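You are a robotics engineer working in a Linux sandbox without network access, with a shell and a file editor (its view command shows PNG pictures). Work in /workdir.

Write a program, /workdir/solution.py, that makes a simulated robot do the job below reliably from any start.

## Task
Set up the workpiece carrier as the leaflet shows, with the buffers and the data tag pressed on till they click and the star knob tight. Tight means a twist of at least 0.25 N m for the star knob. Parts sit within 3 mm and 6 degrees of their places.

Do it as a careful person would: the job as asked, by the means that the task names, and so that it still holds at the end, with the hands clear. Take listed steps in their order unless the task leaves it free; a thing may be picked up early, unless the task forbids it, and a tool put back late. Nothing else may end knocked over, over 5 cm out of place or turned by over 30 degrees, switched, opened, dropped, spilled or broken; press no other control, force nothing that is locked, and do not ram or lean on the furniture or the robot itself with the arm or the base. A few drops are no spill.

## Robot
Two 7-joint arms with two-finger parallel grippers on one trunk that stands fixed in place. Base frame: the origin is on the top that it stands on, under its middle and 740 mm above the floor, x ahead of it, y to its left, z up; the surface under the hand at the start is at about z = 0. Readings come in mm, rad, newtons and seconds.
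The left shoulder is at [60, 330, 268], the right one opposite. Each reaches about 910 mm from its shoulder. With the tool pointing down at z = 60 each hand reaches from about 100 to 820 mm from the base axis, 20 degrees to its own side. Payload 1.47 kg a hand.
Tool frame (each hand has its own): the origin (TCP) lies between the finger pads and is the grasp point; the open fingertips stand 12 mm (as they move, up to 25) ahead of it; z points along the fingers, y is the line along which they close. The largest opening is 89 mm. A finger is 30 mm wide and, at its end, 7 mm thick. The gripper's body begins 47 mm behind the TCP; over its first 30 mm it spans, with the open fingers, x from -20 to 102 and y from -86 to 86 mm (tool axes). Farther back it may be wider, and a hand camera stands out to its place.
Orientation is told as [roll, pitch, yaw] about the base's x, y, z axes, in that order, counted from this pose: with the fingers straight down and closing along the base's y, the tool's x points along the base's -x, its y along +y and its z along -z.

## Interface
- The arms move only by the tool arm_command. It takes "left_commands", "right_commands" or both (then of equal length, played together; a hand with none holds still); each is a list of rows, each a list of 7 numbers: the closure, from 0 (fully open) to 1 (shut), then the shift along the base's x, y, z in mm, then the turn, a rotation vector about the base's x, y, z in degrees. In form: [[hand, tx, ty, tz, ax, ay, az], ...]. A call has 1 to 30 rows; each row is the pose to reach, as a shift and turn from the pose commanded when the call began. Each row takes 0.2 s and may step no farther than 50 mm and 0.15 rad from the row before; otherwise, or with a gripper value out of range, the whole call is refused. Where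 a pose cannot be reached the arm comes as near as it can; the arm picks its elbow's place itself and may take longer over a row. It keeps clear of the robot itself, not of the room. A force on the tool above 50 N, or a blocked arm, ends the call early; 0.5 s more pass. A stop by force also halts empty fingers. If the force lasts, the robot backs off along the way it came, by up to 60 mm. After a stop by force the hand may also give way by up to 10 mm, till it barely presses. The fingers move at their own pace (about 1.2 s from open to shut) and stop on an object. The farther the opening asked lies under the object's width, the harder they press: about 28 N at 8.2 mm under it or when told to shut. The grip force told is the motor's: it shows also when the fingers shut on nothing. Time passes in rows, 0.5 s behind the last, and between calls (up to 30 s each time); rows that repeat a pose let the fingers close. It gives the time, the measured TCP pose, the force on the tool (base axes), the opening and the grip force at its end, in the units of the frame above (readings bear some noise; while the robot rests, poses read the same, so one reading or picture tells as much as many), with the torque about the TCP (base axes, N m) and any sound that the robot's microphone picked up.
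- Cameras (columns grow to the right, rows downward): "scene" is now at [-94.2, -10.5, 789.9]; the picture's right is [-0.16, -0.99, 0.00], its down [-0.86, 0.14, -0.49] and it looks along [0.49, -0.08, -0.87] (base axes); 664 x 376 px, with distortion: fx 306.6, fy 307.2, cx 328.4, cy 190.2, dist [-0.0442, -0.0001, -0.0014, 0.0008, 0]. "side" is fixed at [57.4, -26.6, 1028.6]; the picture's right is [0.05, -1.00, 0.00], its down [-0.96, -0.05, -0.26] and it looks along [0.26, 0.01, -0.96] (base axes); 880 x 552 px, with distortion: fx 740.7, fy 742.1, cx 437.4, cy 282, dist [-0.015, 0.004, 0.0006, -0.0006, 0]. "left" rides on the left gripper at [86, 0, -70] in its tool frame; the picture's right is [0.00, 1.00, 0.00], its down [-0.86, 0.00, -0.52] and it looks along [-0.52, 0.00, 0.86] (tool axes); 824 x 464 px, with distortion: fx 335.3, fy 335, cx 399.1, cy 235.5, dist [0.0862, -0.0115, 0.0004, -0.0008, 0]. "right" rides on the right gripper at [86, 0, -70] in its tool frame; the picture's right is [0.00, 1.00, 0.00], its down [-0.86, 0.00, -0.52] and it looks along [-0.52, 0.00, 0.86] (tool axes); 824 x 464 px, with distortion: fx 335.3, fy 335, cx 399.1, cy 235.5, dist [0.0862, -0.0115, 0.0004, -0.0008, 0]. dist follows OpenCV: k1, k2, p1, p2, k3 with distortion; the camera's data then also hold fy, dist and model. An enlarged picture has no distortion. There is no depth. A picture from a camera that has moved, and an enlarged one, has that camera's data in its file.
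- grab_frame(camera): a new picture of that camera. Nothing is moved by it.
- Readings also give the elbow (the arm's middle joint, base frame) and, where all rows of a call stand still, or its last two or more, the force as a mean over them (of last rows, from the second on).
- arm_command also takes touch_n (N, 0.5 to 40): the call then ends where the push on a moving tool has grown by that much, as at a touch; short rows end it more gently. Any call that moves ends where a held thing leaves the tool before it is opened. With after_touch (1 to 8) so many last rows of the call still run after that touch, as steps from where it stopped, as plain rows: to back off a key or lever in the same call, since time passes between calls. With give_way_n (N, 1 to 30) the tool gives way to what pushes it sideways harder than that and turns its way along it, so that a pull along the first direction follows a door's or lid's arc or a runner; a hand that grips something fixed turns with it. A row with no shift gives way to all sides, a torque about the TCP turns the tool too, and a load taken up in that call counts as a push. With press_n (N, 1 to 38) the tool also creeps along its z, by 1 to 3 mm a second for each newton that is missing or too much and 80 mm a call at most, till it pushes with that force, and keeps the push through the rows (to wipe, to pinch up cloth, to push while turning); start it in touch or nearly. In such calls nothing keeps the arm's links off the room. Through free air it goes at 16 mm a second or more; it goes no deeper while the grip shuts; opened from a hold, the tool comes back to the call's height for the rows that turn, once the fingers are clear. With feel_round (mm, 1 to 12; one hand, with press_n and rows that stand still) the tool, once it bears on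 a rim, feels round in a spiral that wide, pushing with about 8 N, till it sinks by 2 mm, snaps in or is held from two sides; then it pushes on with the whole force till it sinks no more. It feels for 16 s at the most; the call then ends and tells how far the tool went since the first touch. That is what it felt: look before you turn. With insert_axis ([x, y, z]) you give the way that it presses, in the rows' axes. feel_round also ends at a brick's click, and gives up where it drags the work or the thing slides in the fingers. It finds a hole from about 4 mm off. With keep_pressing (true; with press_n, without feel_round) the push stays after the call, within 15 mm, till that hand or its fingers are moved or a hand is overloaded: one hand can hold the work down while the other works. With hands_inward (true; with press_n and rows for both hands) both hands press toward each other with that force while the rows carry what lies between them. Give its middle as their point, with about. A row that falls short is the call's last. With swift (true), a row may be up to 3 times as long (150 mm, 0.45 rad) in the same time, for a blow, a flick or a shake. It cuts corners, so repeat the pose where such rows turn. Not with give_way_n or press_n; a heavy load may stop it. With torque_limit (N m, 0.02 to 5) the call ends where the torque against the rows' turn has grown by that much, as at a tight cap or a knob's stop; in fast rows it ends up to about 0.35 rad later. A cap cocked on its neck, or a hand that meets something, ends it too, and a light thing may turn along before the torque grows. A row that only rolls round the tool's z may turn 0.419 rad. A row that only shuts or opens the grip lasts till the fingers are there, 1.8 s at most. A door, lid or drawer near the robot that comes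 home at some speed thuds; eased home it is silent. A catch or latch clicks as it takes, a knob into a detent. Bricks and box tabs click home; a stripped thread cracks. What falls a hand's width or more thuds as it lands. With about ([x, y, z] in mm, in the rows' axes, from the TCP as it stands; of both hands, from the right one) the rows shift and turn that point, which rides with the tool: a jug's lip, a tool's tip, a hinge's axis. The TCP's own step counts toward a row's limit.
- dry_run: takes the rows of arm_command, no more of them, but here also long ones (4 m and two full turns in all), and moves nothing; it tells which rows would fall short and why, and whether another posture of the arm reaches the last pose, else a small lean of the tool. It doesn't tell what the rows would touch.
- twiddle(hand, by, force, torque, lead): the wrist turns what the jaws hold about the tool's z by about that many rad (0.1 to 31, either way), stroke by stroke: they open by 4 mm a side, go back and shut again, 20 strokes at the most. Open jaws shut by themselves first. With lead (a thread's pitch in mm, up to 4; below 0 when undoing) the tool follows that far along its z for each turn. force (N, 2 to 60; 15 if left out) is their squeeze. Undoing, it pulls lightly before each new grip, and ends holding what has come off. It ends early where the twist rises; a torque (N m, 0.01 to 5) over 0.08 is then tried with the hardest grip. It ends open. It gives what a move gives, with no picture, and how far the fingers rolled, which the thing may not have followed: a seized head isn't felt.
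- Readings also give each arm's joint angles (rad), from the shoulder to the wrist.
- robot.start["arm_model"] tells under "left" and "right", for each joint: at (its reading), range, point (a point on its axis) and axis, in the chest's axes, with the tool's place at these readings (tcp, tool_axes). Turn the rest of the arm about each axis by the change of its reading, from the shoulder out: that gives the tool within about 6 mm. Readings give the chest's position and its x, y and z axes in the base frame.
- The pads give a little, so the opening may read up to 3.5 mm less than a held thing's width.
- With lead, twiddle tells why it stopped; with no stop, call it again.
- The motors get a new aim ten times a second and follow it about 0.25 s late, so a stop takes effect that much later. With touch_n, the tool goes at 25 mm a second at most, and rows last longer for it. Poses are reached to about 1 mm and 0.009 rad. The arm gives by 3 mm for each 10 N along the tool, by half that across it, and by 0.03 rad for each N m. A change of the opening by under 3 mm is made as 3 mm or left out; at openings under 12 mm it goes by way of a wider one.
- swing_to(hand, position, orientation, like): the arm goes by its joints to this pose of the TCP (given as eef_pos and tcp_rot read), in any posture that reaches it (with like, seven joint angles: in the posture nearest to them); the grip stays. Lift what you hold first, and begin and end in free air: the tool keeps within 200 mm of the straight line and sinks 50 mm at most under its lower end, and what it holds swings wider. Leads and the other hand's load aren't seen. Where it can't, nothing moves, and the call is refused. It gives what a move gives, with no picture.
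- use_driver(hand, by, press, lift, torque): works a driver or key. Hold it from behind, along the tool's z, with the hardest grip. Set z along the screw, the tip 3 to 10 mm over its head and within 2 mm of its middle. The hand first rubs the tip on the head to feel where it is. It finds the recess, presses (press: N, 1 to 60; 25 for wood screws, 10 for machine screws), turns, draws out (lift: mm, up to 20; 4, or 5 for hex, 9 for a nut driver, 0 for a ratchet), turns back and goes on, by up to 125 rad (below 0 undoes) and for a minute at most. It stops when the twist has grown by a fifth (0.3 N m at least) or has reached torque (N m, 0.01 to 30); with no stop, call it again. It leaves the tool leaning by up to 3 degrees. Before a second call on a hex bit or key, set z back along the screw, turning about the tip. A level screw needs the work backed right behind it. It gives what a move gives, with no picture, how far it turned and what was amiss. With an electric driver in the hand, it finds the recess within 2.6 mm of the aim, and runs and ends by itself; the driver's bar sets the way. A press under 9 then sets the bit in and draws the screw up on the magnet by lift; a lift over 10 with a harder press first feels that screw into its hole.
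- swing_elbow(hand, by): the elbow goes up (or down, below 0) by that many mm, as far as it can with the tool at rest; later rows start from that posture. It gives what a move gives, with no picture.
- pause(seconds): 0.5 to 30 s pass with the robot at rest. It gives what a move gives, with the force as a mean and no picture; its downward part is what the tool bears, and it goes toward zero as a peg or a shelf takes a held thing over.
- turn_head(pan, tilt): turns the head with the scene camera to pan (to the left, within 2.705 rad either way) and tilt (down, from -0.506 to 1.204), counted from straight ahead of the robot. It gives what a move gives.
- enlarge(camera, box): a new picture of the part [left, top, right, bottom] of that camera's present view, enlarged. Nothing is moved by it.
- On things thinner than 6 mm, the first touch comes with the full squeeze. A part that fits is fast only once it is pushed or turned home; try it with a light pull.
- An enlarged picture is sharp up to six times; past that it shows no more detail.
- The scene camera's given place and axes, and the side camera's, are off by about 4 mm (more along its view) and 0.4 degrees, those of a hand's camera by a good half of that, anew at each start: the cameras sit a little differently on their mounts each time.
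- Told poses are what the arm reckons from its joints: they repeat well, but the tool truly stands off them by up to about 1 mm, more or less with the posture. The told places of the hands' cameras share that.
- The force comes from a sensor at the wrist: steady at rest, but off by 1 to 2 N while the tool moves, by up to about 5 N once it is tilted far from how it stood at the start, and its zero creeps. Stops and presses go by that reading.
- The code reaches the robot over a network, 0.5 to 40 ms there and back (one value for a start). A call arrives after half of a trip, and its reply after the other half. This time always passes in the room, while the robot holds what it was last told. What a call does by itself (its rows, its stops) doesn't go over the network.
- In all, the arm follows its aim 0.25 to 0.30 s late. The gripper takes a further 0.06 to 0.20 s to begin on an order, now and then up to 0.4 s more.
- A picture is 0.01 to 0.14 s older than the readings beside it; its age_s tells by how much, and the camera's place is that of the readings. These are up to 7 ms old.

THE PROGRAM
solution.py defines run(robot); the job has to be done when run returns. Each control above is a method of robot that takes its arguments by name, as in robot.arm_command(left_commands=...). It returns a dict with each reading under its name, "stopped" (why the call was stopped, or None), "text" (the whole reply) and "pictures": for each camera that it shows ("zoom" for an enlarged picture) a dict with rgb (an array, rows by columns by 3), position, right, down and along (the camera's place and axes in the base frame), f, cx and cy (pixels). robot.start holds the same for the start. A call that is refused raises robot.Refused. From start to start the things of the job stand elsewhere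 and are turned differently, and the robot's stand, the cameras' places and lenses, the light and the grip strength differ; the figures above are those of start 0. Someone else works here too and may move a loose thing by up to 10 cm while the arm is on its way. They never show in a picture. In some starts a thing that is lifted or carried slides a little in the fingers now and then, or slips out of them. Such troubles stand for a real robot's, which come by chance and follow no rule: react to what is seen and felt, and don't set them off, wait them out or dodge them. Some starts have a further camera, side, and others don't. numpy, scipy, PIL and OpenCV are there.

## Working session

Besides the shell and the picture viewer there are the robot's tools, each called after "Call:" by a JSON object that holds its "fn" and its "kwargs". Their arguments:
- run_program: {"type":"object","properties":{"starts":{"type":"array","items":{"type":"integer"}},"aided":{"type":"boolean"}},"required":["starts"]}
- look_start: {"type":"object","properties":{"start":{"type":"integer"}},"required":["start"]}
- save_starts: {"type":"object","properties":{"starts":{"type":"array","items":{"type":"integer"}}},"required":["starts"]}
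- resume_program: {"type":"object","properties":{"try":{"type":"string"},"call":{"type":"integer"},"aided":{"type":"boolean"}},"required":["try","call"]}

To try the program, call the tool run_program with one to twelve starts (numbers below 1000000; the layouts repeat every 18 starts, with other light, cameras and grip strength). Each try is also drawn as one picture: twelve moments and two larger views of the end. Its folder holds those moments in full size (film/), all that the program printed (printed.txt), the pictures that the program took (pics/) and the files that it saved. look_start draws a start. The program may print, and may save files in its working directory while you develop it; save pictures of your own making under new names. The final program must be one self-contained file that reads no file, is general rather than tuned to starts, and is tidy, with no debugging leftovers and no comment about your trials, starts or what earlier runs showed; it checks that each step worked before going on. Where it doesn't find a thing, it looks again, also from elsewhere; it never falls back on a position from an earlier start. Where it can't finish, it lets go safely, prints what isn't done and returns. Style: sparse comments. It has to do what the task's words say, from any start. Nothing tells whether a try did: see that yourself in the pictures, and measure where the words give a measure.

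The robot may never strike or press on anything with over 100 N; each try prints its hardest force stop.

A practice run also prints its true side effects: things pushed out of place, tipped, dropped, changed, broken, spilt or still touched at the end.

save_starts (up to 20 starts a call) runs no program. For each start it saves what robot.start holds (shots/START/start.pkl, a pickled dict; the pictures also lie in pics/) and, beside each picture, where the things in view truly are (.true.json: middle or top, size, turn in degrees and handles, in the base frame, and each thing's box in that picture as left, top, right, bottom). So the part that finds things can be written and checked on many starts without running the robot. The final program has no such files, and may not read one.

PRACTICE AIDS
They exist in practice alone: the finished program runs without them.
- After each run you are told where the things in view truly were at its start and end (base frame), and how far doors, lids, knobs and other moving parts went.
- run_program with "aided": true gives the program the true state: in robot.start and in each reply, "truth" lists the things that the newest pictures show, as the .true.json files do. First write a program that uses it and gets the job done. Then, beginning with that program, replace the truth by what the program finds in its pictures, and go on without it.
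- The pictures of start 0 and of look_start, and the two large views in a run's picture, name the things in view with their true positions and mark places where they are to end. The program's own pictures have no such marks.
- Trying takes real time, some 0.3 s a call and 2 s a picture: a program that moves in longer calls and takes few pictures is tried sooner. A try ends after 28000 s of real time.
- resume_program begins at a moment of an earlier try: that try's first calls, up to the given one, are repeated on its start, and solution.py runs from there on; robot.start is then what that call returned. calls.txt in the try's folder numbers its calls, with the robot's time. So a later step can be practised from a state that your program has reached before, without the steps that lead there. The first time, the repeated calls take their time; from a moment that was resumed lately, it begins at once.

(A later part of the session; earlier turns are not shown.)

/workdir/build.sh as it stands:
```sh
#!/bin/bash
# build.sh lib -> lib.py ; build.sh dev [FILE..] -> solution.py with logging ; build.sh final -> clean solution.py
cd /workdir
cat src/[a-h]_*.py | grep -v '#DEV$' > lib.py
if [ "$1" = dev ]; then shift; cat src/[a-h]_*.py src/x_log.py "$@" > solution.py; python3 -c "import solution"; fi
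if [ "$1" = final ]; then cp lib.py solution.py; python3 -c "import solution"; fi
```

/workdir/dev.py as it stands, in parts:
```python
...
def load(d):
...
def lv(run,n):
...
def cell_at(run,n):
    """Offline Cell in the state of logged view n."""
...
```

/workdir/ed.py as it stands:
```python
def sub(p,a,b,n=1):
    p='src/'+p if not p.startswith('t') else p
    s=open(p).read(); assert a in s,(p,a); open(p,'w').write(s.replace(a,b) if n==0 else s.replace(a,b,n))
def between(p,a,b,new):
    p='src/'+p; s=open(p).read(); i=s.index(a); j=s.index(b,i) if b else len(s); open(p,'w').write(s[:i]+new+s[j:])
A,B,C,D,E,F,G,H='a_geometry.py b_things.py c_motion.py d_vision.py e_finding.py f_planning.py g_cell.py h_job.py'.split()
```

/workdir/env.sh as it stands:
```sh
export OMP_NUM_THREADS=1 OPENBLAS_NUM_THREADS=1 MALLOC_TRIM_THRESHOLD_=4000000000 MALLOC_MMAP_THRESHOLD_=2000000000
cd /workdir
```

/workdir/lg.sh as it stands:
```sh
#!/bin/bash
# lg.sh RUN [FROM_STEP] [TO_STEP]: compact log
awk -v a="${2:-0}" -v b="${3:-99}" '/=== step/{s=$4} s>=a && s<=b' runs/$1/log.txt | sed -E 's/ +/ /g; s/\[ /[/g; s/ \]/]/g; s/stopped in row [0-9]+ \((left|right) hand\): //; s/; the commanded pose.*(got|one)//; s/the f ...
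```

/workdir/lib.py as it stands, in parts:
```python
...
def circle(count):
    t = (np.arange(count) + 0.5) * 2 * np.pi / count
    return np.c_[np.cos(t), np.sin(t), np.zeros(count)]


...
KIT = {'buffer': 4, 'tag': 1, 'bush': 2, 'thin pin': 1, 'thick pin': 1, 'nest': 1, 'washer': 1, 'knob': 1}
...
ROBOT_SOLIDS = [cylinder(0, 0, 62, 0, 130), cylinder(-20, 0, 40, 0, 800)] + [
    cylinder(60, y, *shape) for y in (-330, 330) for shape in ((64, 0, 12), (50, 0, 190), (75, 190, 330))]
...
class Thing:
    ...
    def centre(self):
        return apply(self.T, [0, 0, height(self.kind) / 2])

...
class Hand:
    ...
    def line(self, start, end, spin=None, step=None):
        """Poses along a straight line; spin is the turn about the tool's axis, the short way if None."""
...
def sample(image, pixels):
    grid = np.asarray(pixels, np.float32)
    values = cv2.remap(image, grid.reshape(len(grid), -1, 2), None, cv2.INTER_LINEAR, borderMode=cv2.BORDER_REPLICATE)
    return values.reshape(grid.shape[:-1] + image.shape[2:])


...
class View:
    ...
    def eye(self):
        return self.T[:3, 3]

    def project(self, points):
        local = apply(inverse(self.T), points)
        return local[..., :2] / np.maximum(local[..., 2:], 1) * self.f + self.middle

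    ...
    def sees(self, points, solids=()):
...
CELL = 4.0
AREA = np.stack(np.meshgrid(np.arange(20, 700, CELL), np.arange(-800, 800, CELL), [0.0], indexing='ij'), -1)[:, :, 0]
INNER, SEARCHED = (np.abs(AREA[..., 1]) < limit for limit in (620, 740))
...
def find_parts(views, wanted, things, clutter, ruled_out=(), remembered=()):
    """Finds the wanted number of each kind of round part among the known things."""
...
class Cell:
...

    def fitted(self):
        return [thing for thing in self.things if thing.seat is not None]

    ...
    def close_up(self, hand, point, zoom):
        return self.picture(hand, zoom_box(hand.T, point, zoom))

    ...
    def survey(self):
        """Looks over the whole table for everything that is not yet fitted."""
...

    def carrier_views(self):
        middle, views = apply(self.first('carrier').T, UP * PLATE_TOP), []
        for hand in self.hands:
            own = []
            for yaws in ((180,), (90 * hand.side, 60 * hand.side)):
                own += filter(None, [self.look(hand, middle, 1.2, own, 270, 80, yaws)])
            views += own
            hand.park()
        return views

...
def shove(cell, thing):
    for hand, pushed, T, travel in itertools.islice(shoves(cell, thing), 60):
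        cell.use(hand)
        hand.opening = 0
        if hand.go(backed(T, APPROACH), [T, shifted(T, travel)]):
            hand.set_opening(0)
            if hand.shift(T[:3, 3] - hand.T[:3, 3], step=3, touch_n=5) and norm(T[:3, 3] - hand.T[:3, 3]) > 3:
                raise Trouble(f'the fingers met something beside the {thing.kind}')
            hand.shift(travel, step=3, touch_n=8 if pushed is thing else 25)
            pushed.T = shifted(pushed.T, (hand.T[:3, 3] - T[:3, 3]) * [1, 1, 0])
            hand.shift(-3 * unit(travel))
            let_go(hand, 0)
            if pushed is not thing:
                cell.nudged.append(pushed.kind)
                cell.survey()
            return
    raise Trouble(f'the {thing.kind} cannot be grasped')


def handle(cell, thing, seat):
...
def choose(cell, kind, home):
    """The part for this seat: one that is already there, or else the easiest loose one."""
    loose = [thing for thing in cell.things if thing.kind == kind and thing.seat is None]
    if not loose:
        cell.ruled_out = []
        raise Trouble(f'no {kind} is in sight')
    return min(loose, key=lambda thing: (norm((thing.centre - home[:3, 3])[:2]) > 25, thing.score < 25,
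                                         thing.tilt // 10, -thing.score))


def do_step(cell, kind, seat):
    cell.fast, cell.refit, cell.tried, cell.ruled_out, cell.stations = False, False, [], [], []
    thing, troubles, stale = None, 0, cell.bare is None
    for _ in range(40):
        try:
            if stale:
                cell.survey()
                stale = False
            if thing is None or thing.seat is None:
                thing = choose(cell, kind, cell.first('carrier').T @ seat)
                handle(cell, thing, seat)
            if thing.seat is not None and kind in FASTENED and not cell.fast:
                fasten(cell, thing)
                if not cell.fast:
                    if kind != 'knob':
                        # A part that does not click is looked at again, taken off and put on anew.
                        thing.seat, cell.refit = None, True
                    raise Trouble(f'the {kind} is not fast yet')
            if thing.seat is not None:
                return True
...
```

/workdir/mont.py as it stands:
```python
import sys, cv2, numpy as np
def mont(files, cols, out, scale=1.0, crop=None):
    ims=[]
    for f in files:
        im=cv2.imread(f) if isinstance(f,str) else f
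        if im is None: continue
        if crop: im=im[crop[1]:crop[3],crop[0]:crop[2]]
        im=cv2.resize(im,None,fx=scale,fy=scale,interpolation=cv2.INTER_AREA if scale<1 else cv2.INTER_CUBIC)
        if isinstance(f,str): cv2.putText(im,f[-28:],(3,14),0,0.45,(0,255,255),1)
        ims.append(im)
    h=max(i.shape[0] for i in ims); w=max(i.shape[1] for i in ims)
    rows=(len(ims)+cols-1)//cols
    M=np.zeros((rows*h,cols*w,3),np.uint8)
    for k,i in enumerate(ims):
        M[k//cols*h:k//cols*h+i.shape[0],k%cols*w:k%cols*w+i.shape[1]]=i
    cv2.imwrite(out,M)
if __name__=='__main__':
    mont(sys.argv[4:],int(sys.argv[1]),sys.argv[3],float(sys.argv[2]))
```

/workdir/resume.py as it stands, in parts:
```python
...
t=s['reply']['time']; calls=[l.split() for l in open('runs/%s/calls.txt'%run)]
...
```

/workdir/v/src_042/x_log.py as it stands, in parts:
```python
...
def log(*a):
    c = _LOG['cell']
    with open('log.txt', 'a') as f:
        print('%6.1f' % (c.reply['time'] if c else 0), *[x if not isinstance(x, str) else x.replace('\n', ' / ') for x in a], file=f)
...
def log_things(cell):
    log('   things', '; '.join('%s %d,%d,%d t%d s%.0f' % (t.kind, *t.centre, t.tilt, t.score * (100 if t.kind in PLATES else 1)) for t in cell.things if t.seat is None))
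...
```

```bash
cd /workdir; . ./env.sh; cat > t44.py <<'E'
from dev import *
run='042_start145'
ims=[]
G=np.stack(np.meshgrid(np.arange(-300,800,4.),np.arange(-900,900,4.),[0.],indexing='ij'),-1)[:,:,0]
tot=[]
for n in range(111,123):
    v=lv(run,n)
    pts=G.reshape(-1,3)
    seen=v.sees(pts,ROBOT_SOLIDS).reshape(G.shape[:2])
    im=sample(v.rgb.astype(np.float32),v.project(pts).reshape(*G.shape[:2],2))*seen[...,None]
    im=im[::-1,::-1].astype(np.uint8).copy()
    cv2.putText(im,'%d %s %s'%(n,v.hand.name,v.eye.round()),(5,15),0,0.45,(0,255,255),1)
    def px(x,y): return (int((896-y)/4),int((796-x)/4))
    cv2.line(im,px(20,890),px(20,-890),(255,255,0),1); cv2.circle(im,px(-12,-573),6,(0,0,255),1)
    ims.append(im)
out=np.vstack([np.hstack(ims[i:i+4]) for i in (0,4,8)])
cv2.imwrite('v/m.png',cv2.resize(out,None,fx=0.9,fy=0.9))
E
timeout 300 python3 t44.py
```

```text
(no output)
```

View /workdir/v/m.png

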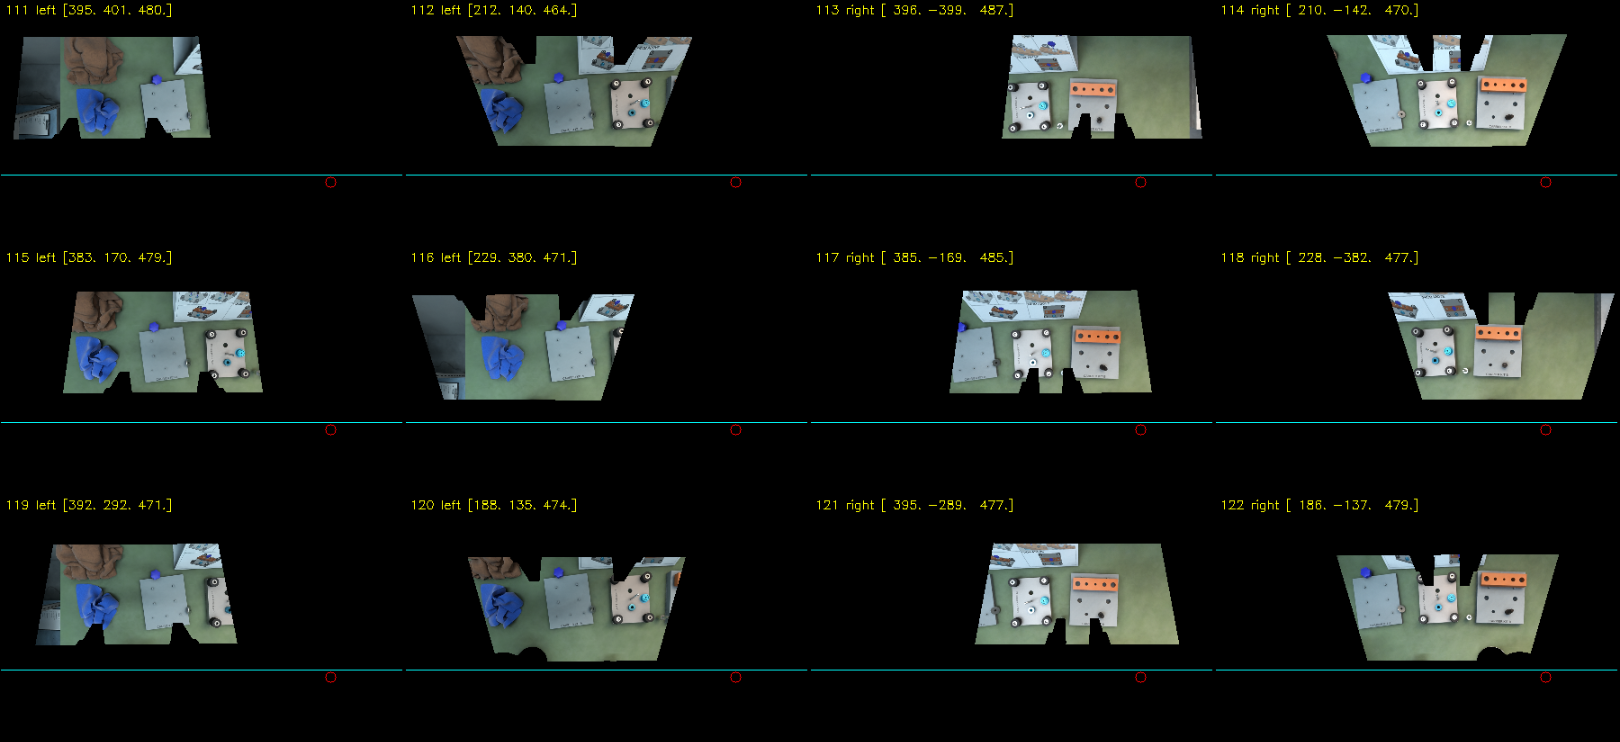

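```bash
cd /workdir; . ./env.sh; cat resume.py; cat src/c_motion.py
```

```text
"""resume.py RUN STEP [LAST]: builds a solution.py that goes on from that step's state; prints the call to resume from."""
import sys,pickle,base64,re,subprocess,zlib
run,step=sys.argv[1],int(sys.argv[2]); last=int(sys.argv[3]) if len(sys.argv)>3 else 11
raw=open('runs/%s/state%02d.pkl'%(run,step),'rb').read(); s=pickle.loads(raw)
import numpy as np
if s['bare'] is not None and s['bare'].shape[1]==310: s['bare']=np.pad(s['bare'],((0,0),(45,45)))
if len(sys.argv)>4:
    v=pickle.load(open('runs/%s/v%03d.pkl'%(run,int(sys.argv[4])),'rb'))
    for k in ('things','clutter','hands','reply'): s[k]=v[k]
if s['bare'] is not None:
    from dev import lv,find_clutter,PROFILES
    z=lv(run,10); V=[lv(run,k) for k in range(1,5)]
    for w in V: d=z.s['hands'][w.hand.name=='right']; w.hand.mat=d['mat']; w.hand.mount=d['mount']
    s['clutter'],s['bare']=find_clutter(V,[t for t in z.things if t.kind not in PROFILES])
raw=pickle.dumps(s)
open('v/x_resume.py','w').write('''

def run(robot):
    import base64, zlib
    s = _pickle.loads(zlib.decompress(base64.b64decode(%r)))
    for k, v in s['start'].items():
        robot.start.setdefault(k, v)
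    cell = Cell(robot); log_start(cell)
    cell.reply = robot.pause(seconds=0.5)
    cell.clutter, cell.bare = s['clutter'], s['bare']
    for k, T, sc, seat in s['things']:
        t = Thing(k, T, sc); t.seat = seat; cell.things.append(t)
    for h, d in zip(cell.hands, s['hands']):
        h.mount, h.mat, h.opening = d['mount'], d['mat'], d['opening']
    for number, (kind, at) in list(enumerate(STEPS))[%d:%d]:
        log('=== step', number, kind); log_step(cell, number)
        if not do_step(cell, kind, pose(at)):
            print('not done:', kind)
            break
'''%(base64.b64encode(zlib.compress(raw)).decode(),step,last+1))
subprocess.run(['./build.sh','dev','v/x_resume.py'])
t=s['reply']['time']; calls=[l.split() for l in open('runs/%s/calls.txt'%run)]
print(t,[c for c in calls if abs(float(c[1])-t)<0.3])

# ---------------------------------------------------------------- arms

OPEN = 88.9
CAMERA = pose([86, 0, -70], turn_y(-31.1) @ turn_z(90))


class Trouble(Exception):
    """A step did not work; the job may still go on after a fresh look."""


def fingertip(gap):
    """How far the fingertips stand ahead of the TCP."""
    return np.sqrt(55 ** 2 - (35.5 - (OPEN - gap) / 2) ** 2) - 29.7


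@functools.lru_cache(None)
def gripper_pieces(gap):
    """Points on the pieces of the gripper in the tool frame, and the extra room that each piece needs."""
    tip, inner = fingertip(gap), gap / 2
    pieces = []
    for out, back, front, width, spacing, margin in ((7.5, 20, 0, 15.5, 4, 0), (11, 38, 20, 16, 6, 0.5),
                                                     (22, 52, 38, 16, 8, 1.5), (42, 100, 52, 16, 12, 3)):
        piece = box_surface((-width, inner, tip - back), (width, inner + out, tip - front), spacing)
        pieces.append((np.vstack([piece, piece * [1, -1, 1]]), margin))
    return pieces + [(box_surface((-38, -52, -150), (38, 52, -75), 15), 5),
                     (box_surface((66, -16, -115), (103, 16, -48), 10), 4),
                     (box_surface((-48, -48, -290), (48, 48, -150), 24), 10)]


@functools.lru_cache(None)
def part_cloud(kind):
    if kind == 'nest':
        return box_surface((-90, -24, 0), (90, 24, 16), 8)
    return np.vstack([circle(24) * r + UP * z for r, z in PROFILES[kind]])


class Room:
    """The free space above the table and between some solids."""

    def __init__(self, solids):
        self.solids = solids
        centres = np.reshape([T[:3, 3] for T, _, _ in solids], (-1, 3))
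        extents = np.reshape([np.abs(T[:3, :3]) @ half for T, half, _ in solids], (-1, 3))
        self.low, self.high = centres - extents, centres + extents

    def around(self, points, most=25):
        """The least distance from a cloud of points, or from each of several, to anything."""
        least = np.minimum(points[..., 2].min(-1), most)
        flat = points.reshape(-1, 3)
        apart = np.maximum(self.low - flat.max(0), flat.min(0) - self.high).max(1)
        for k in np.nonzero(apart < least.max())[0]:
            least = np.minimum(least, distance(points, self.solids[k]).min(-1))
        return least

    def clearance(self, T, gap, most=25):
        """The least distance from the gripper to anything."""
        for points, margin in gripper_pieces(round(gap)):
            most = self.around(apply(T, points), most + margin) - margin
            if most < 0:
                break
        return most


def swing_and_spin(R):
    swing = turn_onto(-UP, R[:, 2])
    return rotvec(swing), np.radians(heading(swing.T @ R @ DOWN))


class Chain:
    """Kinematics of one arm."""

    def __init__(self, model, chest):
        self.zero, self.range = np.array(model['at']), np.array(model['range'])
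        self.points, self.axes = np.array(model['point']) + chest, unit(model['axis'])
        self.solved = {}
        self.tool = pose(np.array(model['tcp']) + chest,
                         Rotation.from_matrix(np.array(model['tool_axes']).T).as_matrix())

    def forward(self, q):
        R, t, points, axes = np.eye(3), np.zeros(3), [], []
        for point, axis, angle in zip(self.points, self.axes, q - self.zero):
            points.append(R @ point + t)
            axes.append(R @ axis)
            R = R @ rot(axis * angle)
            t = points[-1] - R @ point
        return pose(t, R) @ self.tool, np.array(points), np.array(axes)

    def bearing(self, T):
        wrist = T[:3, 3] - 200 * T[:3, 2] - self.points[0]
        return np.arctan2(wrist[1], wrist[0])

    def solve(self, T):
        """Joint angles that reach T, or a pose close to it, with the elbow up; None if there are none."""
        key = np.round(T[:3] / [0.04, 0.04, 0.04, 20]).astype(int).tobytes()
        if key not in self.solved:
            self.solved[key] = self.search(T)
        return self.solved[key]

    def search(self, T):
        sense, bearing = self.axes[0, 2], self.bearing(T)
        roll = wrap(swing_and_spin(T[:3, :3])[1] - np.pi - bearing)
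        q = np.array([sense * bearing, -0.1, 0, 2.4, 0, 0.9, -sense * roll])
        weight = np.array([1, 1, 0.3, 1, 1, 1, 1])
        for _ in range(20):
            now, points, axes = self.forward(q)
            error = np.r_[(T[:3, 3] - now[:3, 3]) / 300, rotvec(T[:3, :3] @ now[:3, :3].T)]
            if np.abs(error).max() < 5e-3:
                q[6] = wrap(q[6])
                low, high = self.range[:6, 0] + 0.03, self.range[:6, 1] + [-0.03, -0.03, -0.03, 0.06, -0.03, -0.03]
                return q if ((q[:6] > low) & (q[:6] < high)).all() else None
            J = np.vstack([np.cross(axes, now[:3, 3] - points).T / 300, axes.T]) * weight
            step = weight * (J.T @ np.linalg.solve(J @ J.T + 1e-3 * np.eye(6), error))
            q += step * min(1, 0.4 / np.abs(step).max())
        return None


class Hand:
    def __init__(self, cell, name):
        self.cell, self.name = cell, name
        self.side = 1 if name == 'left' else -1
        start = cell.robot.start
        self.chain = Chain(start['arm_model'][name], np.array(start['chest position']))
        self.opening = OPEN
        self.held = None
        self.grip = None
        self.origin = None
        self.raised_at = None
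        self.mount = np.eye(4)
        self.mat = None

    def reading(self, what):
        return np.array(self.cell.reply[f'{self.name}_{what}'], float)

    @property
    def T(self):
        R = Rotation.from_euler('xyz', self.reading('tcp_rot')).as_matrix()
        return pose(self.reading('eef_pos'), R @ DOWN)

    @property
    def gap(self):
        return float(self.reading('finger_gap'))

    def holds(self):
        return self.gap > self.opening + 3

    def rows(self, poses):
        now, rows, last = self.T, [], np.zeros(3)
        for T in poses:
            v = rotvec(T[:3, :3] @ now[:3, :3].T)
            last = min((v, v - 2 * np.pi * unit(v)), key=lambda option: norm(option - last))
            rows.append([1 - self.opening / OPEN, *map(float, T[:3, 3] - now[:3, 3]), *map(float, np.degrees(last))])
        return rows

    def command(self, rows, **options):
        reply = self.cell.call('arm_command', **{self.name + '_commands': rows}, **options)
        return reply['stopped']

    def line(self, start, end, spin=None, step=None):
        """Poses along a straight line; spin is the turn about the tool's axis, the short way if None."""
        step = step or (20 if self.held else 40)
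        (swing0, spin0), (swing1, spin1) = swing_and_spin(start[:3, :3]), swing_and_spin(end[:3, :3])
        spin = wrap(spin1 - spin0) if spin is None else spin
        shift = end[:3, 3] - start[:3, 3]
        count = int(max(norm(shift) / step, (norm(swing1 - swing0) + abs(spin)) / 0.135)) + 1
        return [pose(start[:3, 3] + t * shift,
                     rot(swing0 + t * (swing1 - swing0)) @ rot(UP * (spin0 + t * spin)) @ DOWN)
                for t in np.arange(1, count + 1) / count]

    def legs(self, corners):
        return [T for a, b in zip(corners, corners[1:]) for T in self.line(a, b)]

    def stretches(self, poses):
        """Splits a path into calls, and tells of each whether the tool comes down among the things in it."""
        low, result = 135 if self.held else 110, []
        for before, T in zip([self.T, *poses], poses):
            sinking = T[2, 3] < min(low, before[2, 3] - 3)
            if not result or result[-1][0] != sinking or len(result[-1][1]) == 21:
                result.append((sinking, []))
            result[-1][1].append(T)
        return result

    def follow(self, poses):
        """Tells whether the tool has arrived."""
        for sinking, stretch in self.stretches(poses):
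            stopped = self.command(self.rows(stretch), **({'touch_n': 15} if sinking else {}))
            if stopped:
                raise Trouble(stopped.split(';')[0])
            left = inverse(self.T) @ stretch[-1]
            if norm(left[:3, 3]) > 4 or norm(rotvec(left[:3, :3])) > 0.04:
                return False
        return True

    def move(self, T):
        if not self.follow(self.line(self.T, T)):
            raise Trouble(f'the {self.name} hand fell short')

    def shift(self, by, step=25.0, **options):
        """Moves by that much, whatever the tool bears; tells why the move was stopped."""
        count = min(int(norm(by) / step) + 1, 30)
        rows = [[1 - self.opening / OPEN, *map(float, by * (k + 1) / count), 0, 0, 0] for k in range(count)]
        return self.command(rows, **options)

    def set_opening(self, opening):
        self.opening = float(np.clip(opening, 0, OPEN))
        self.shift(np.zeros(3))

    def in_reach(self, poses):
        picked = poses[::-1][::int(np.ceil(len(poses) / 30))][::-1]
        try:
            return 'fall short' not in self.cell.ask('dry_run', **{self.name + '_commands': self.rows(picked)})['text']
        except Trouble:
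            return False

    def strain(self, T):
        """How awkward the arm's posture at T is; infinite where T is out of reach."""
        q = self.chain.solve(T)
        if q is None:
            return np.inf
        if Room(self.cell.backdrop()).around(self.chain.forward(q)[1][3:6], 70) < 60:
            return np.inf
        crowded = max(230 - norm(backed(T, 150)[:2, 3] - [60, -330 * self.side]), 0) / 25
        excess = np.maximum([abs(q[6]) - 2.6, abs(q[6]) - 2.9, q[3] - 2.8, 0.9 - q[3], 0.45 - q[5]], 0)
        return crowded + excess @ [6, 25, 7, 3, 10]

    def effort(self, T):
        strain = self.strain(T)
        if np.isinf(strain):
            return strain
        roll = abs(self.chain.solve(T)[6] - self.reading('joint angles')[6])
        return strain + 0.2 * roll + norm(T[:3, 3] - self.T[:3, 3]) / 500

    def spin_to(self, T):
        """The turn about the tool's axis that leads to T without passing the last joint's stop."""
        q = self.chain.solve(T)
        spins = []
        for where, joint in ((self.T, self.reading('joint angles')[6]), (T, 0 if q is None else q[6])):
            guess = np.pi + self.chain.bearing(where) + self.side * joint
            spins.append(guess + wrap(swing_and_spin(where[:3, :3])[1] - guess))
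        return spins[1] - spins[0]

    def clearance(self, T, room):
        least = room.clearance(T, max(self.gap, self.opening), 14)
        return room.around(apply(T @ self.grip, part_cloud(self.held.kind)), least) if self.held else least

    def is_free(self, start, end, spin, room, needed):
        return all(self.clearance(T, room) >= needed(T) for T in self.line(start, end, spin, step=15))

    def sidesteps(self, T):
        inward = ([320, 120 * self.side, 0] - T[:3, 3]) * [1, 1, 0]
        return [inward / 2, inward, *circle(8) * 80]

    def ways(self, goal):
        """Paths to the goal that keep clear of things: out to some level, across and in. The most direct first."""
        start, room = self.T, self.cell.room()
        ends = [(T[:3, 3], self.clearance(T, room) - 2) for T in (start, goal)]
        spins = [self.spin_to(goal)]
        if abs(spins[0]) > np.pi + 0.5:
            spins.append(wrap(spins[0]))

        def needed(T):
            return min(12, *[clear + norm(T[:3, 3] - at) / 4 for at, clear in ends])

        def exits(T, level):
            overs = (shifted(T, aside + UP * max(level - T[2, 3], 0)) for aside in (0, *self.sidesteps(T)))
            return list(itertools.islice((over for over in overs if self.is_free(T, over, None, room, needed)), 3))

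        def crossings(level):
            return (leg for leg in itertools.product(exits(start, level), exits(goal, level), spins)
                    if self.is_free(*leg, room, needed))

        least = min(12, *[clear for _, clear in ends])
        if norm(goal[:2, 3] - start[:2, 3]) < 70 and self.is_free(start, goal, spins[0], room, lambda T: least):
            yield self.line(start, goal, spins[0])
        levels = functools.lru_cache(None)(crossings)
        for level in (105, 140, 200, 320) * 6:
            for out, over, spin in itertools.islice(levels(level), 3):
                legs = (start, out, None), (out, over, spin), (over, goal, None)
                yield [T for leg in legs if leg[2] is not None or not np.allclose(*leg[:2]) for T in self.line(*leg)]

    def raise_elbow(self):
        q = self.chain.solve(self.T)
        if q is not None and self.raised_at != self.T.round(1).tolist():
            elbow, best = (self.chain.forward(angles)[1][3] for angles in (self.reading('joint angles'), q))
            if norm(best - elbow) > 90 and best[2] > elbow[2] + 10:
                with contextlib.suppress(Trouble):
                    self.cell.call('swing_elbow', hand=self.name, by=float(best[2] - elbow[2]))
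                log('elbow', self.name, elbow.round(), best.round(), self.chain.forward(self.reading('joint angles'))[1][3].round()) #DEV
                self.raised_at = self.T.round(1).tolist()

    def route(self, goal, then=()):
        """A free path to the goal from which the poses in then can be reached too, or None."""
        self.raise_elbow()
        onward = self.legs([goal, *then])
        paths = itertools.islice(self.ways(goal), 50 if self.held else 7)
        return next((path for path in paths if self.in_reach(path + onward)), None)

    def go(self, goal, then=()):
        for _ in range(2):
            path = self.route(goal, then)
            if not path or self.follow(path):
                return bool(path)
        return False

    def rise(self):
        """Goes high above the table without turning; from a tight spot, first back along the fingers or aside."""
        room = self.cell.room()
        needed = min(self.clearance(self.T, room) - 2, 12)
        backs = [-by * self.T[:3, 2] for by in (0, 60, 120, 180)]
        for step in backs + [aside + UP * lift for lift in (0, 40) for aside in self.sidesteps(self.T)]:
            out = shifted(self.T, step)
            path = self.legs([self.T, out, shifted(out, UP * max(340 - out[2, 3], 0))])
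            if all(self.clearance(T, room) >= needed for T in path) and self.in_reach(path) and self.follow(path):
                return
        self.move(shifted(self.T, UP * (340 - self.T[2, 3])))

    def swing(self, T):
        """Goes by the joints to a pose high above the table, into the elbow-up posture."""
        if self.T[2, 3] < 320:
            self.rise()
        with warnings.catch_warnings():
            warnings.simplefilter('ignore')
            angles = Rotation.from_matrix(T[:3, :3] @ DOWN).as_euler('xyz')
        self.cell.call('swing_to', hand=self.name, position=T[:3, 3].tolist(), orientation=angles.tolist(),
                       like=self.chain.solve(T).tolist())

    def park(self):
        goal = pose([300, 470 * self.side, 340], tool(180 + 30 * self.side))
        if norm(self.T[:3, 3] - goal[:3, 3]) > 10:
            if not self.go(goal):
                self.swing(goal)
            self.raise_elbow()
            if abs(self.reading('joint angles')[2]) > 1.8:
                with contextlib.suppress(Trouble):
                    self.swing(goal)
                log('unflip', self.name, self.reading('joint angles')) #DEV
```

View /workdir/runs/042_start145/film.png

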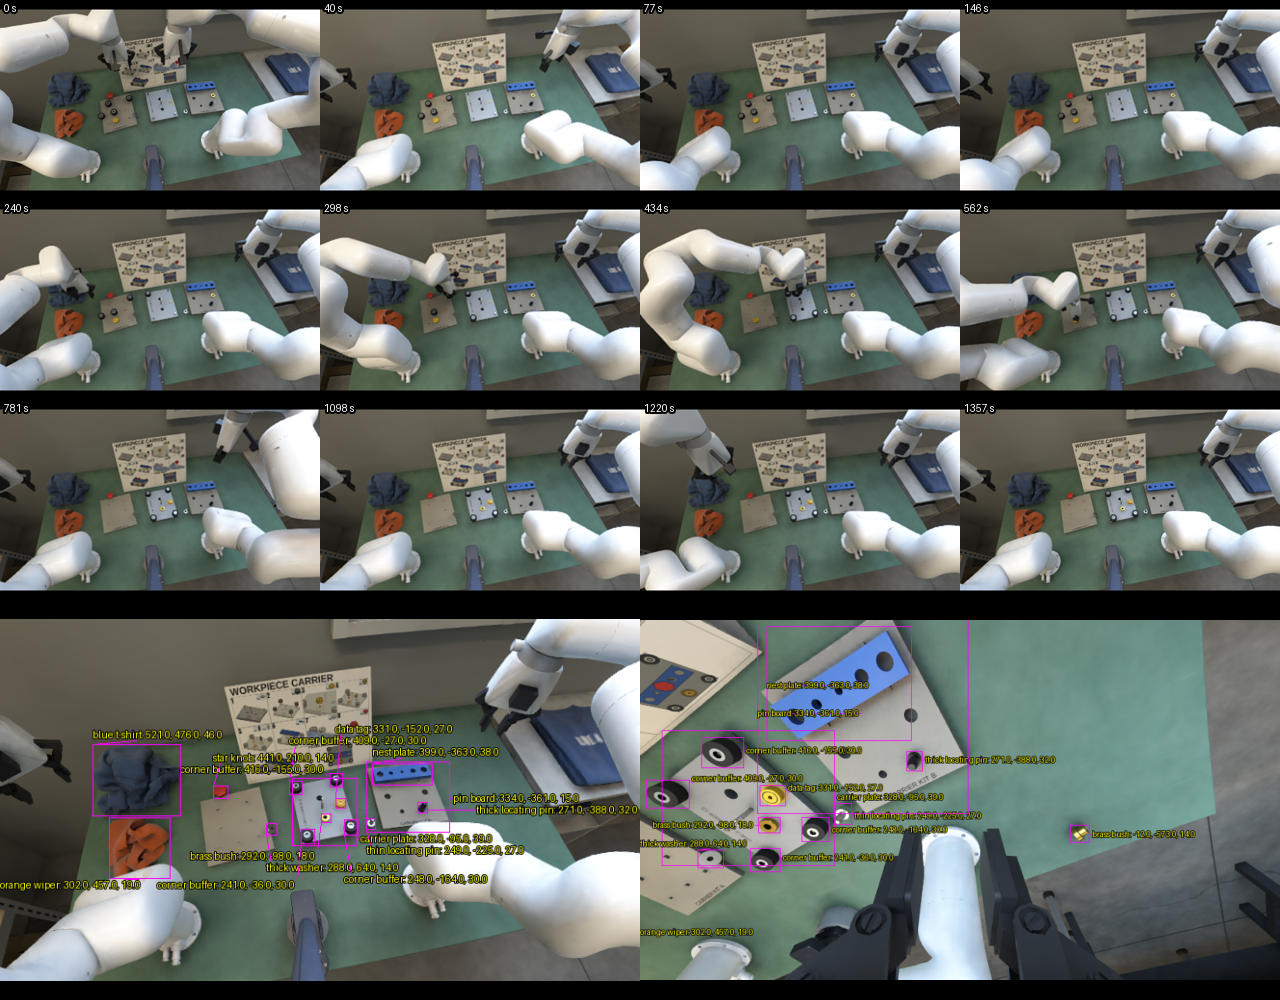

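```bash
cd /workdir; . ./env.sh; python3 - <<'E'
from ed import *
sub(E,"AREA = np.stack(np.meshgrid(np.arange(20, 700, CELL), np.arange(-800, 800, CELL), [0.0], indexing='ij'), -1)[:, :, 0]",
 "AREA = np.stack(np.meshgrid(np.arange(-76, 700, CELL), np.arange(-800, 800, CELL), [0.0], indexing='ij'), -1)[:, :, 0]")
sub(G,"""    def carrier_views(self):
""","""    def look_behind(self, kind):
        \"\"\"Looks from the parked hands for a part that has rolled back past the arms' columns.\"\"\"
        views = [self.close_up(hand, np.array([40, 540 * hand.side, 0]), 1.5) for hand in self.hands]
        self.things += find_parts(views, {kind: 1}, self.things, self.clutter, self.ruled_out)

    def carrier_views(self):
""")
sub(G,"""    def fitted(self):
""","""    def loose(self, kind):
        return [thing for thing in self.things if thing.kind == kind and thing.seat is None]

    def fitted(self):
""")
sub(H,"""    loose = [thing for thing in cell.things if thing.kind == kind and thing.seat is None]
""","""    loose = cell.loose(kind)
""")
sub(H,"""                cell.survey()
                log_things(cell) #DEV
""","""                cell.survey()
                if troubles > 1 and not cell.loose(kind) and not cell.fast:
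                    cell.look_behind(kind)
                log_things(cell) #DEV
""")
E
./build.sh lib; W=160 ./lg.sh 042_start145 5 6 | sed -n 1,45p; python3 - <<'E'
import pickle
for n in range(66,76):
    s=pickle.load(open('/workdir/runs/042_start145/v%03d.pkl'%n,'rb')); print(n,s['hand'],s['reply']['time'],s['T'][:3,3].round())
E
```

```text
 599.2 === step 5 bush
 608.4 inspect bush [328.49 -420.39 21.9] [65, 66] [('bush', 1, 124), ('bush', 1, 123), ('bush', 179, 43), ('bush', 153, 15)] [327.72 -420.61 21.9]
 608.4 plan right 2.91 b 0 w 27.6 10 final [0. -0. -1.] [292. -97. 47.] [0. 0. -1.]
 614.1 pregrasp 67 0.87 218 [0.29 -0. 0.22]
 618.4 down [0.11 0.34 0.21] False [327.91 -420.66 21.92] 0
 619.7 shut 27.4 27.6 [0.1 -0.1 0.1]
 629.3 in hand 0.86 [0.86 0.79 0.41 0.8 0.64 0.79 0.18] [0.22 0.23 -0.08] 0.2
 629.3 carrier 68 0.77 450 [0.78 -0.37 0.52] 0.15
 634.8 lower 6 [-0.19 -0.36 -0.05] True
 637.0 carrier 69 0.79 442 [-0.07 -0.11 0.65] 0.0
 637.0 seat bush 0.83 [0.03 -0.19 0.83] 0.1
 637.0 === step 6 bush
 644.6 elbow right [-47. -258. 536.] [17. -356. 561.] [-13. -311. 556.]
 646.5 inspect bush [201.81 -442.46 12.] [70, 71] [('bush', 70, 92), ('bush', 67, 91), ('bush', 69, 89), ('bush', 64, 2)] [201.19 -442.59 11.41]
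 650.8 elbow right [-100. -348. 518.] [-61. -258. 530.] [-89. -318. 526.]
 650.8 plan right 14.45 b 60 w 27.6 10 [0.25 0.37 -0.89] [441. -555. 29.] [0.41 0.71 -0.57]
 660.5 pregrasp 72 0.83 237 [-0.25 -0.22 0.65]
 664.9 down [0.36 0.04 0.] False [201.38 -442.63 11.89] 69
 666.8 shut 27.4 27.6 [0. -0.2 0.5]
 670.4 DROP bush [232.27 -469.15 105.] [441.17 -554.76 58.58]
 673.1 TROUBLE test drop
 676.6 elbow right [-78. -300. 530.] [29. -254. 554.] [-18. -273. 550.]
 684.7 elbow left [-157. 362. 469.] [-138. 262. 480.] [-153. 322. 476.]
 714.4 things leaflet 473,-85,132 t0 s0; nest 400,-363,39 t0 s95; carrier 328,-95,9 t0 s85; board B 335,-361,12 t0 s87; board A 322,169,5 t0 s64; knob 440,210,1
 745.2 inspect bush [254. -461.5 12.] [77, 78] [('bush', 66, -101), ('bush', 66, -101), ('bush', 66, -102), ('tag', 114, -103)] [256.43 -474.03 32.01]
 745.2 TROUBLE the bush is not where it was seen
 751.8 elbow right [-123. -361. 501.] [-94. -268. 515.] [-111. -316. 511.]
 757.8 elbow left [-140. 321. 488.] [-74. 442. 509.] [-108. 395. 505.]
 770.8 elbow left [-104. 354. 515.] [-65. 257. 528.] [-89. 308. 525.]
 775.1 elbow right [-154. -266. 465.] [-77. -443. 507.] [-113. -392. 502.]
 788.8 elbow right [-103. -351. 516.] [-65. -259. 529.] [-88. -306. 525.]
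 788.8 things leaflet 473,-85,132 t0 s0; nest 400,-363,36 t0 s92; carrier 328,-95,9 t0 s84; board B 335,-361,11 t0 s89; board A 322,168,5 t0 s65; knob 440,211,1
 788.8 TROUBLE no bush is in sight
 843.7 things leaflet 473,-85,132 t0 s0; nest 400,-363,38 t0 s94; carrier 328,-95,9 t0 s84; board B 335,-360,12 t0 s86; board A 322,169,5 t0 s65; knob 441,210,1
 843.7 TROUBLE no bush is in sight
 902.2 things leaflet 473,-85,132 t0 s0; nest 399,-363,39 t0 s95; carrier 328,-95,9 t0 s85; board B 335,-361,12 t0 s87; board A 322,168,5 t0 s63; knob 441,210,1
 902.2 TROUBLE no bush is in sight
 933.1 elbow left [-136. 334. 492.] [-74. 442. 509.] [-109. 393. 505.]
 946.0 elbow left [-104. 353. 515.] [-65. 257. 528.] [-89. 307. 524.]
 949.5 elbow right [-138. -331. 490.] [-74. -441. 510.] [-106. -400. 505.]
 962.4 elbow right [-107. -362. 513.] [-65. -257. 528.] [-89. -304. 525.]
 962.4 things leaflet 473,-85,132 t0 s0; nest 400,-363,37 t0 s94; carrier 328,-94,9 t0 s84; board B 335,-361,12 t0 s89; board A 322,169,5 t0 s65; knob 441,211,1
 962.4 TROUBLE no bush is in sight
1015.7 things leaflet 473,-85,132 t0 s0; nest 400,-362,38 t0 s94; carrier 328,-95,9 t0 s84; board B 335,-360,12 t0 s87; board A 322,169,5 t0 s64; knob 440,211,1
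1015.7 TROUBLE no bush is in sight
66 right 608.4 [ 378. -385.  180.]
67 right 614.1 [ 328. -421.  106.]
68 right 629.3 [293. -97.  80.]
69 right 637.0 [293. -97. 103.]
70 right 643.3 [ 300. -333.  139.]
71 right 646.5 [ 300. -456.  179.]
72 right 660.5 [ 180. -472.   86.]
73 left 684.7 [345. 400. 385.]
74 left 691.5 [290. 140. 389.]
75 right 700.6 [ 345. -400.  385.]
```

```bash
cd /workdir; . ./env.sh; python3 - <<'E'
from ed import *
sub(H,"""                if troubles > 1 and not cell.loose(kind) and not cell.fast:
                    cell.look_behind(kind)
""","")
sub(H,"""            if thing is None or thing.seat is None:
                thing = choose""","""            if thing is None or thing.seat is None:
                if troubles > 1 and not cell.loose(kind):
                    cell.look_behind(kind)
                thing = choose""")
sub(G,"""        self.things += find_parts(views, {kind: 1}, self.things, self.clutter, self.ruled_out)
""","""        self.things += find_parts(views, {kind: 1}, self.things, self.clutter, self.ruled_out)
        log('behind', [v.n for v in views], [(t.centre, t.score) for t in self.loose(kind)]) #DEV
""")
E
./build.sh lib; python3 resume.py 042_start145 6 6 82
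```

```text
782.8 [['441', '782.8', 's', 'arm_command'], ['442', '782.8', 's', 'enlarge'], ['443', '782.9', 's', 'dry_run']]
```

Call:
{"fn": "resume_program", "kwargs": {"try": "042_start145", "call": 442}}

```text
start 145: the program ran to its end; ended at 1001 s after 104 calls; force stops 0; side effects: none; picture: runs/043_start145/film.png
truly, at the start (base frame, mm): carrier plate middle [328.0, -94.0, 39.0], turned 3.0 degrees; brass bush middle [200.0, -442.0, 12.0], turned 135.0 degrees; thin locating pin middle [249.0, -225.0, 27.0], turned -118.0 degrees; brass bush middle [327.0, -421.0, 22.0], turned -92.0 degrees; thick locating pin middle [271.0, -388.0, 32.0], turned -92.0 degrees; nest plate middle [399.0, -363.0, 38.0], turned -92.0 degrees; thick washer middle [288.0, 64.0, 14.0], turned -108.0 degrees; corner buffer middle [382.0, 221.0, 22.0], turned 97.0 degrees; corner buffer middle [400.0, 93.0, 22.0], turned 145.0 degrees; corner buffer middle [320.0, 187.0, 22.0], turned 162.0 degrees; corner buffer middle [306.0, 261.0, 22.0], turned -143.0 degrees; star knob middle [441.0, 210.0, 14.0], turned 23.0 degrees; data tag middle [267.0, 179.0, 19.0], turned -85.0 degrees; leaflet middle [569.0, -82.0, 133.0], turned -88.0 degrees; buffer board middle [323.0, 169.0, 9.0], turned -83.0 degrees; pin board middle [334.0, -361.0, 15.0], turned -92.0 degrees
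truly, at the end (base frame, mm): carrier plate middle [328.0, -95.0, 39.0], turned 3.0 degrees; brass bush middle [365.0, -94.0, 18.0], turned 30.0 degrees; thin locating pin middle [249.0, -225.0, 27.0], turned -118.0 degrees; brass bush middle [292.0, -98.0, 18.0], turned -42.0 degrees; thick locating pin middle [271.0, -388.0, 32.0], turned -92.0 degrees; nest plate middle [399.0, -363.0, 38.0], turned -92.0 degrees; thick washer middle [288.0, 64.0, 14.0], turned -107.0 degrees; corner buffer middle [409.0, -27.0, 30.0], turned 76.0 degrees; corner buffer middle [416.0, -155.0, 30.0], turned 46.0 degrees; corner buffer middle [248.0, -164.0, 30.0], turned 149.0 degrees; corner buffer middle [241.0, -36.0, 30.0], turned 158.0 degrees; star knob middle [441.0, 210.0, 14.0], turned 23.0 degrees; data tag middle [331.0, -152.0, 27.0], turned -95.0 degrees; leaflet middle [569.0, -82.0, 133.0], turned -88.0 degrees; buffer board middle [323.0, 168.0, 9.0], turned -83.0 degrees; pin board middle [334.0, -361.0, 15.0], turned -92.0 degrees
no bush is in sight; looking again
no bush is in sight; looking again
```

```bash
cd /workdir; W=220 ./lg.sh 043_start145 6 6; ls runs/043_start145 | grep "^v" | tr '\n' ' '
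```

```text
 783.9 === step 6 bush
 783.9 TROUBLE no bush is in sight
 789.7 elbow right [-102. -350. 517.] [-65. -257. 528.] [-92. -317. 523.]
 821.9 things leaflet 473,-85,132 t0 s0; nest 400,-362,39 t0 s94; carrier 328,-95,9 t0 s85; board B 335,-360,12 t0 s87; board A 322,169,5 t0 s65; knob 440,210,13 t0 s86; thick pin 272,-388,34 t2 s66; washer 288,64,13 t43
 821.9 TROUBLE no bush is in sight
 877.4 things leaflet 473,-85,132 t0 s0; nest 400,-362,39 t0 s95; carrier 328,-95,9 t0 s85; board B 335,-360,12 t0 s87; board A 322,168,5 t0 s63; knob 440,210,13 t1 s113; thick pin 272,-388,33 t1 s73; washer 288,64,13 t4
 877.4 behind [9, 10] [(array([-13.48, -574.26, 11.3]), np.float64(44.81636402084723))]
 909.4 elbow right [-107. -209. 483.] [44. -174. 521.] [-4. -180. 517.]
 911.1 inspect bush [-13.48 -574.26 11.3] [11, 12] [('bush', 89, 128), ('bush', 89, 128), ('tag', 63, -1), ('bush', 50, -2)] [-10.7 -573.23 13.9]
 915.5 elbow right [11. -192. 527.] [114. -250. 549.] [74. -225. 546.]
 915.5 plan right 14.5 b 50 w 27.6 10 [0.4 -0.53 -0.74] [441. -555. 30.] [0.35 0.61 -0.71]
 934.0 pregrasp 13 0.84 226 [-0.63 0.26 0.82]
 938.3 down [0.53 -0.35 -0.33] False [-10.86 -573.36 14.24] 89
 939.7 shut 27.7 27.6 [0.2 -0.7 0.5]
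 959.7 elbow right [93. -514. 500.] [167. -453. 517.] [127. -485. 513.]
 963.8 set down [-0.65 0.01 -0.41] True [-0.1 -0.6 0.4]
 971.7 inspect bush [452.91 -535.55 12.21] [14, 15] [('bush', 1, 128), ('bush', 1, 127), ('bush', 1, 127), ('bush', 22, 20)] [452.74 -536.49 10.98]
 971.7 plan right 2.38 b 0 w 27.6 10 final [0. -0. -1.] [364. -93. 47.] [-0. -0. -1.]
 977.1 pregrasp 16 0.82 236 [-0.31 -0.13 0.47]
 981.5 down [-0.29 -0.2 -0.4] False [452.41 -536.7 11.51] 0
 982.8 shut 28.1 27.6 [0.3 -0.2 0.2]
 992.6 in hand 0.81 [0.81 0.74 0.74 0.74 0.27 0.74 0.25] [0.1 -0.24 -0.77] 0.2
 992.6 carrier 17 0.8 412 [0.76 -0.47 0.31] 0.04
 998.4 lower 6 [0.17 -0.13 0.3] True
1000.6 carrier 18 0.79 393 [0.35 -0.23 0.14] -0.03
1000.6 seat bush 0.85 [0.01 -0.11 0.33] 0.1
v001.pkl v002.pkl v003.pkl v004.pkl v005.pkl v006.pkl v007.pkl v008.pkl v009.pkl v010.pkl v011.pkl v012.pkl v013.pkl v014.pkl v015.pkl v016.pkl v017.pkl v018.pkl 
```

```bash
cd /workdir; . ./env.sh; cat > t45.py <<'E'
from dev import *
run='043_start145'
c=cell_at(run,10); V=[lv(run,9),lv(run,10)]
for k in KIT:
    if k=='nest': continue
    t0=time.time()
    print(k,[(t.centre.round(),round(t.score)) for t in find_parts(V,{k:2},c.things,c.clutter)],round(time.time()-t0,1))
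cv2.imwrite('v/m.png',np.hstack([v.rgb[...,::-1] for v in V]))
E
timeout 300 python3 t45.py; grep -n -i -E "TROUBLE" runs/042_start148/log.txt | cut -c1-200; grep -n -i -E "force on|above 50|stopped by force|force" runs/042_start148/trace.txt | head -5 | cut -c1-300
```

```text
buffer [] 0.9
tag [(array([  -9., -572.,   14.]), 15)] 0.4
bush [(array([ -13., -574.,   11.]), 45)] 0.6
thin pin [(array([ -16., -573.,   10.]), 12)] 1.7
thick pin [] 0.2
washer [(array([ 372., -331.,   38.]), 20), (array([ 255., -190.,   35.]), 2)] 1.8
knob [] 0.2
80: 333.4 TROUBLE test drop
125: 596.3 TROUBLE test drop
190: 936.6 TROUBLE test drop
234:1177.5 TROUBLE test drop
37: 132.8 arm_com l 13 {'touch_n': 6} [333.7 -76.6  61.5] F [-0.3  0.4 -0.8] gap 35.6 q [ 0.8  0.4  0.2  2.  -0.2  0.9 -0.5] stopped in row 9 (left hand): the force on the tool changed by as much as was asked; the commanded pose now lies on the row's line, as far along as the tool got
44: 147.5 arm_com l 27 {'touch_n': 33} [334.6 -72.6  64.3] F [0.  1.1 1.4] gap 0.0 q [ 0.7  0.3  0.2  2.2 -0.1  0.7 -0.5] heard: snap / stopped in row 26 (left hand): the force on the tool changed by as much as was asked; the commanded pose now lies on the row's line, as far along as the tool got
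59: 176.2 arm_com l 14 {'touch_n': 6} [345.9  94.   61.8] F [ 0.1  0.5 -0.4] gap 35.6 q [ 0.5 -0.   0.2  2.6 -0.   0.6  0.1] stopped in row 8 (left hand): the force on the tool changed by as much as was asked; the commanded pose now lies on the row's line, as far along as the tool got
60: 178.8 arm_com l 9 {'touch_n': 15} [346.8  93.3  55.4] F [ 0.3  0.1 -0.3] gap 36.3 q [ 0.5  0.   0.2  2.6 -0.   0.5  0.1] stopped in row 9 (left hand): the force on the tool changed by as much as was asked; the commanded pose now lies on the row's line, as far along as the tool got
66: 191.2 arm_com l 27 {'touch_n': 33} [345.7  93.6  64.2] F [0.3 0.2 0.5] gap 0.0 q [ 0.4 -0.   0.2  2.6  0.   0.6  0.2] heard: snap / stopped in row 24 (left hand): the force on the tool changed by as much as was asked; the commanded pose now lies on the row's line, as far along as the tool got
```

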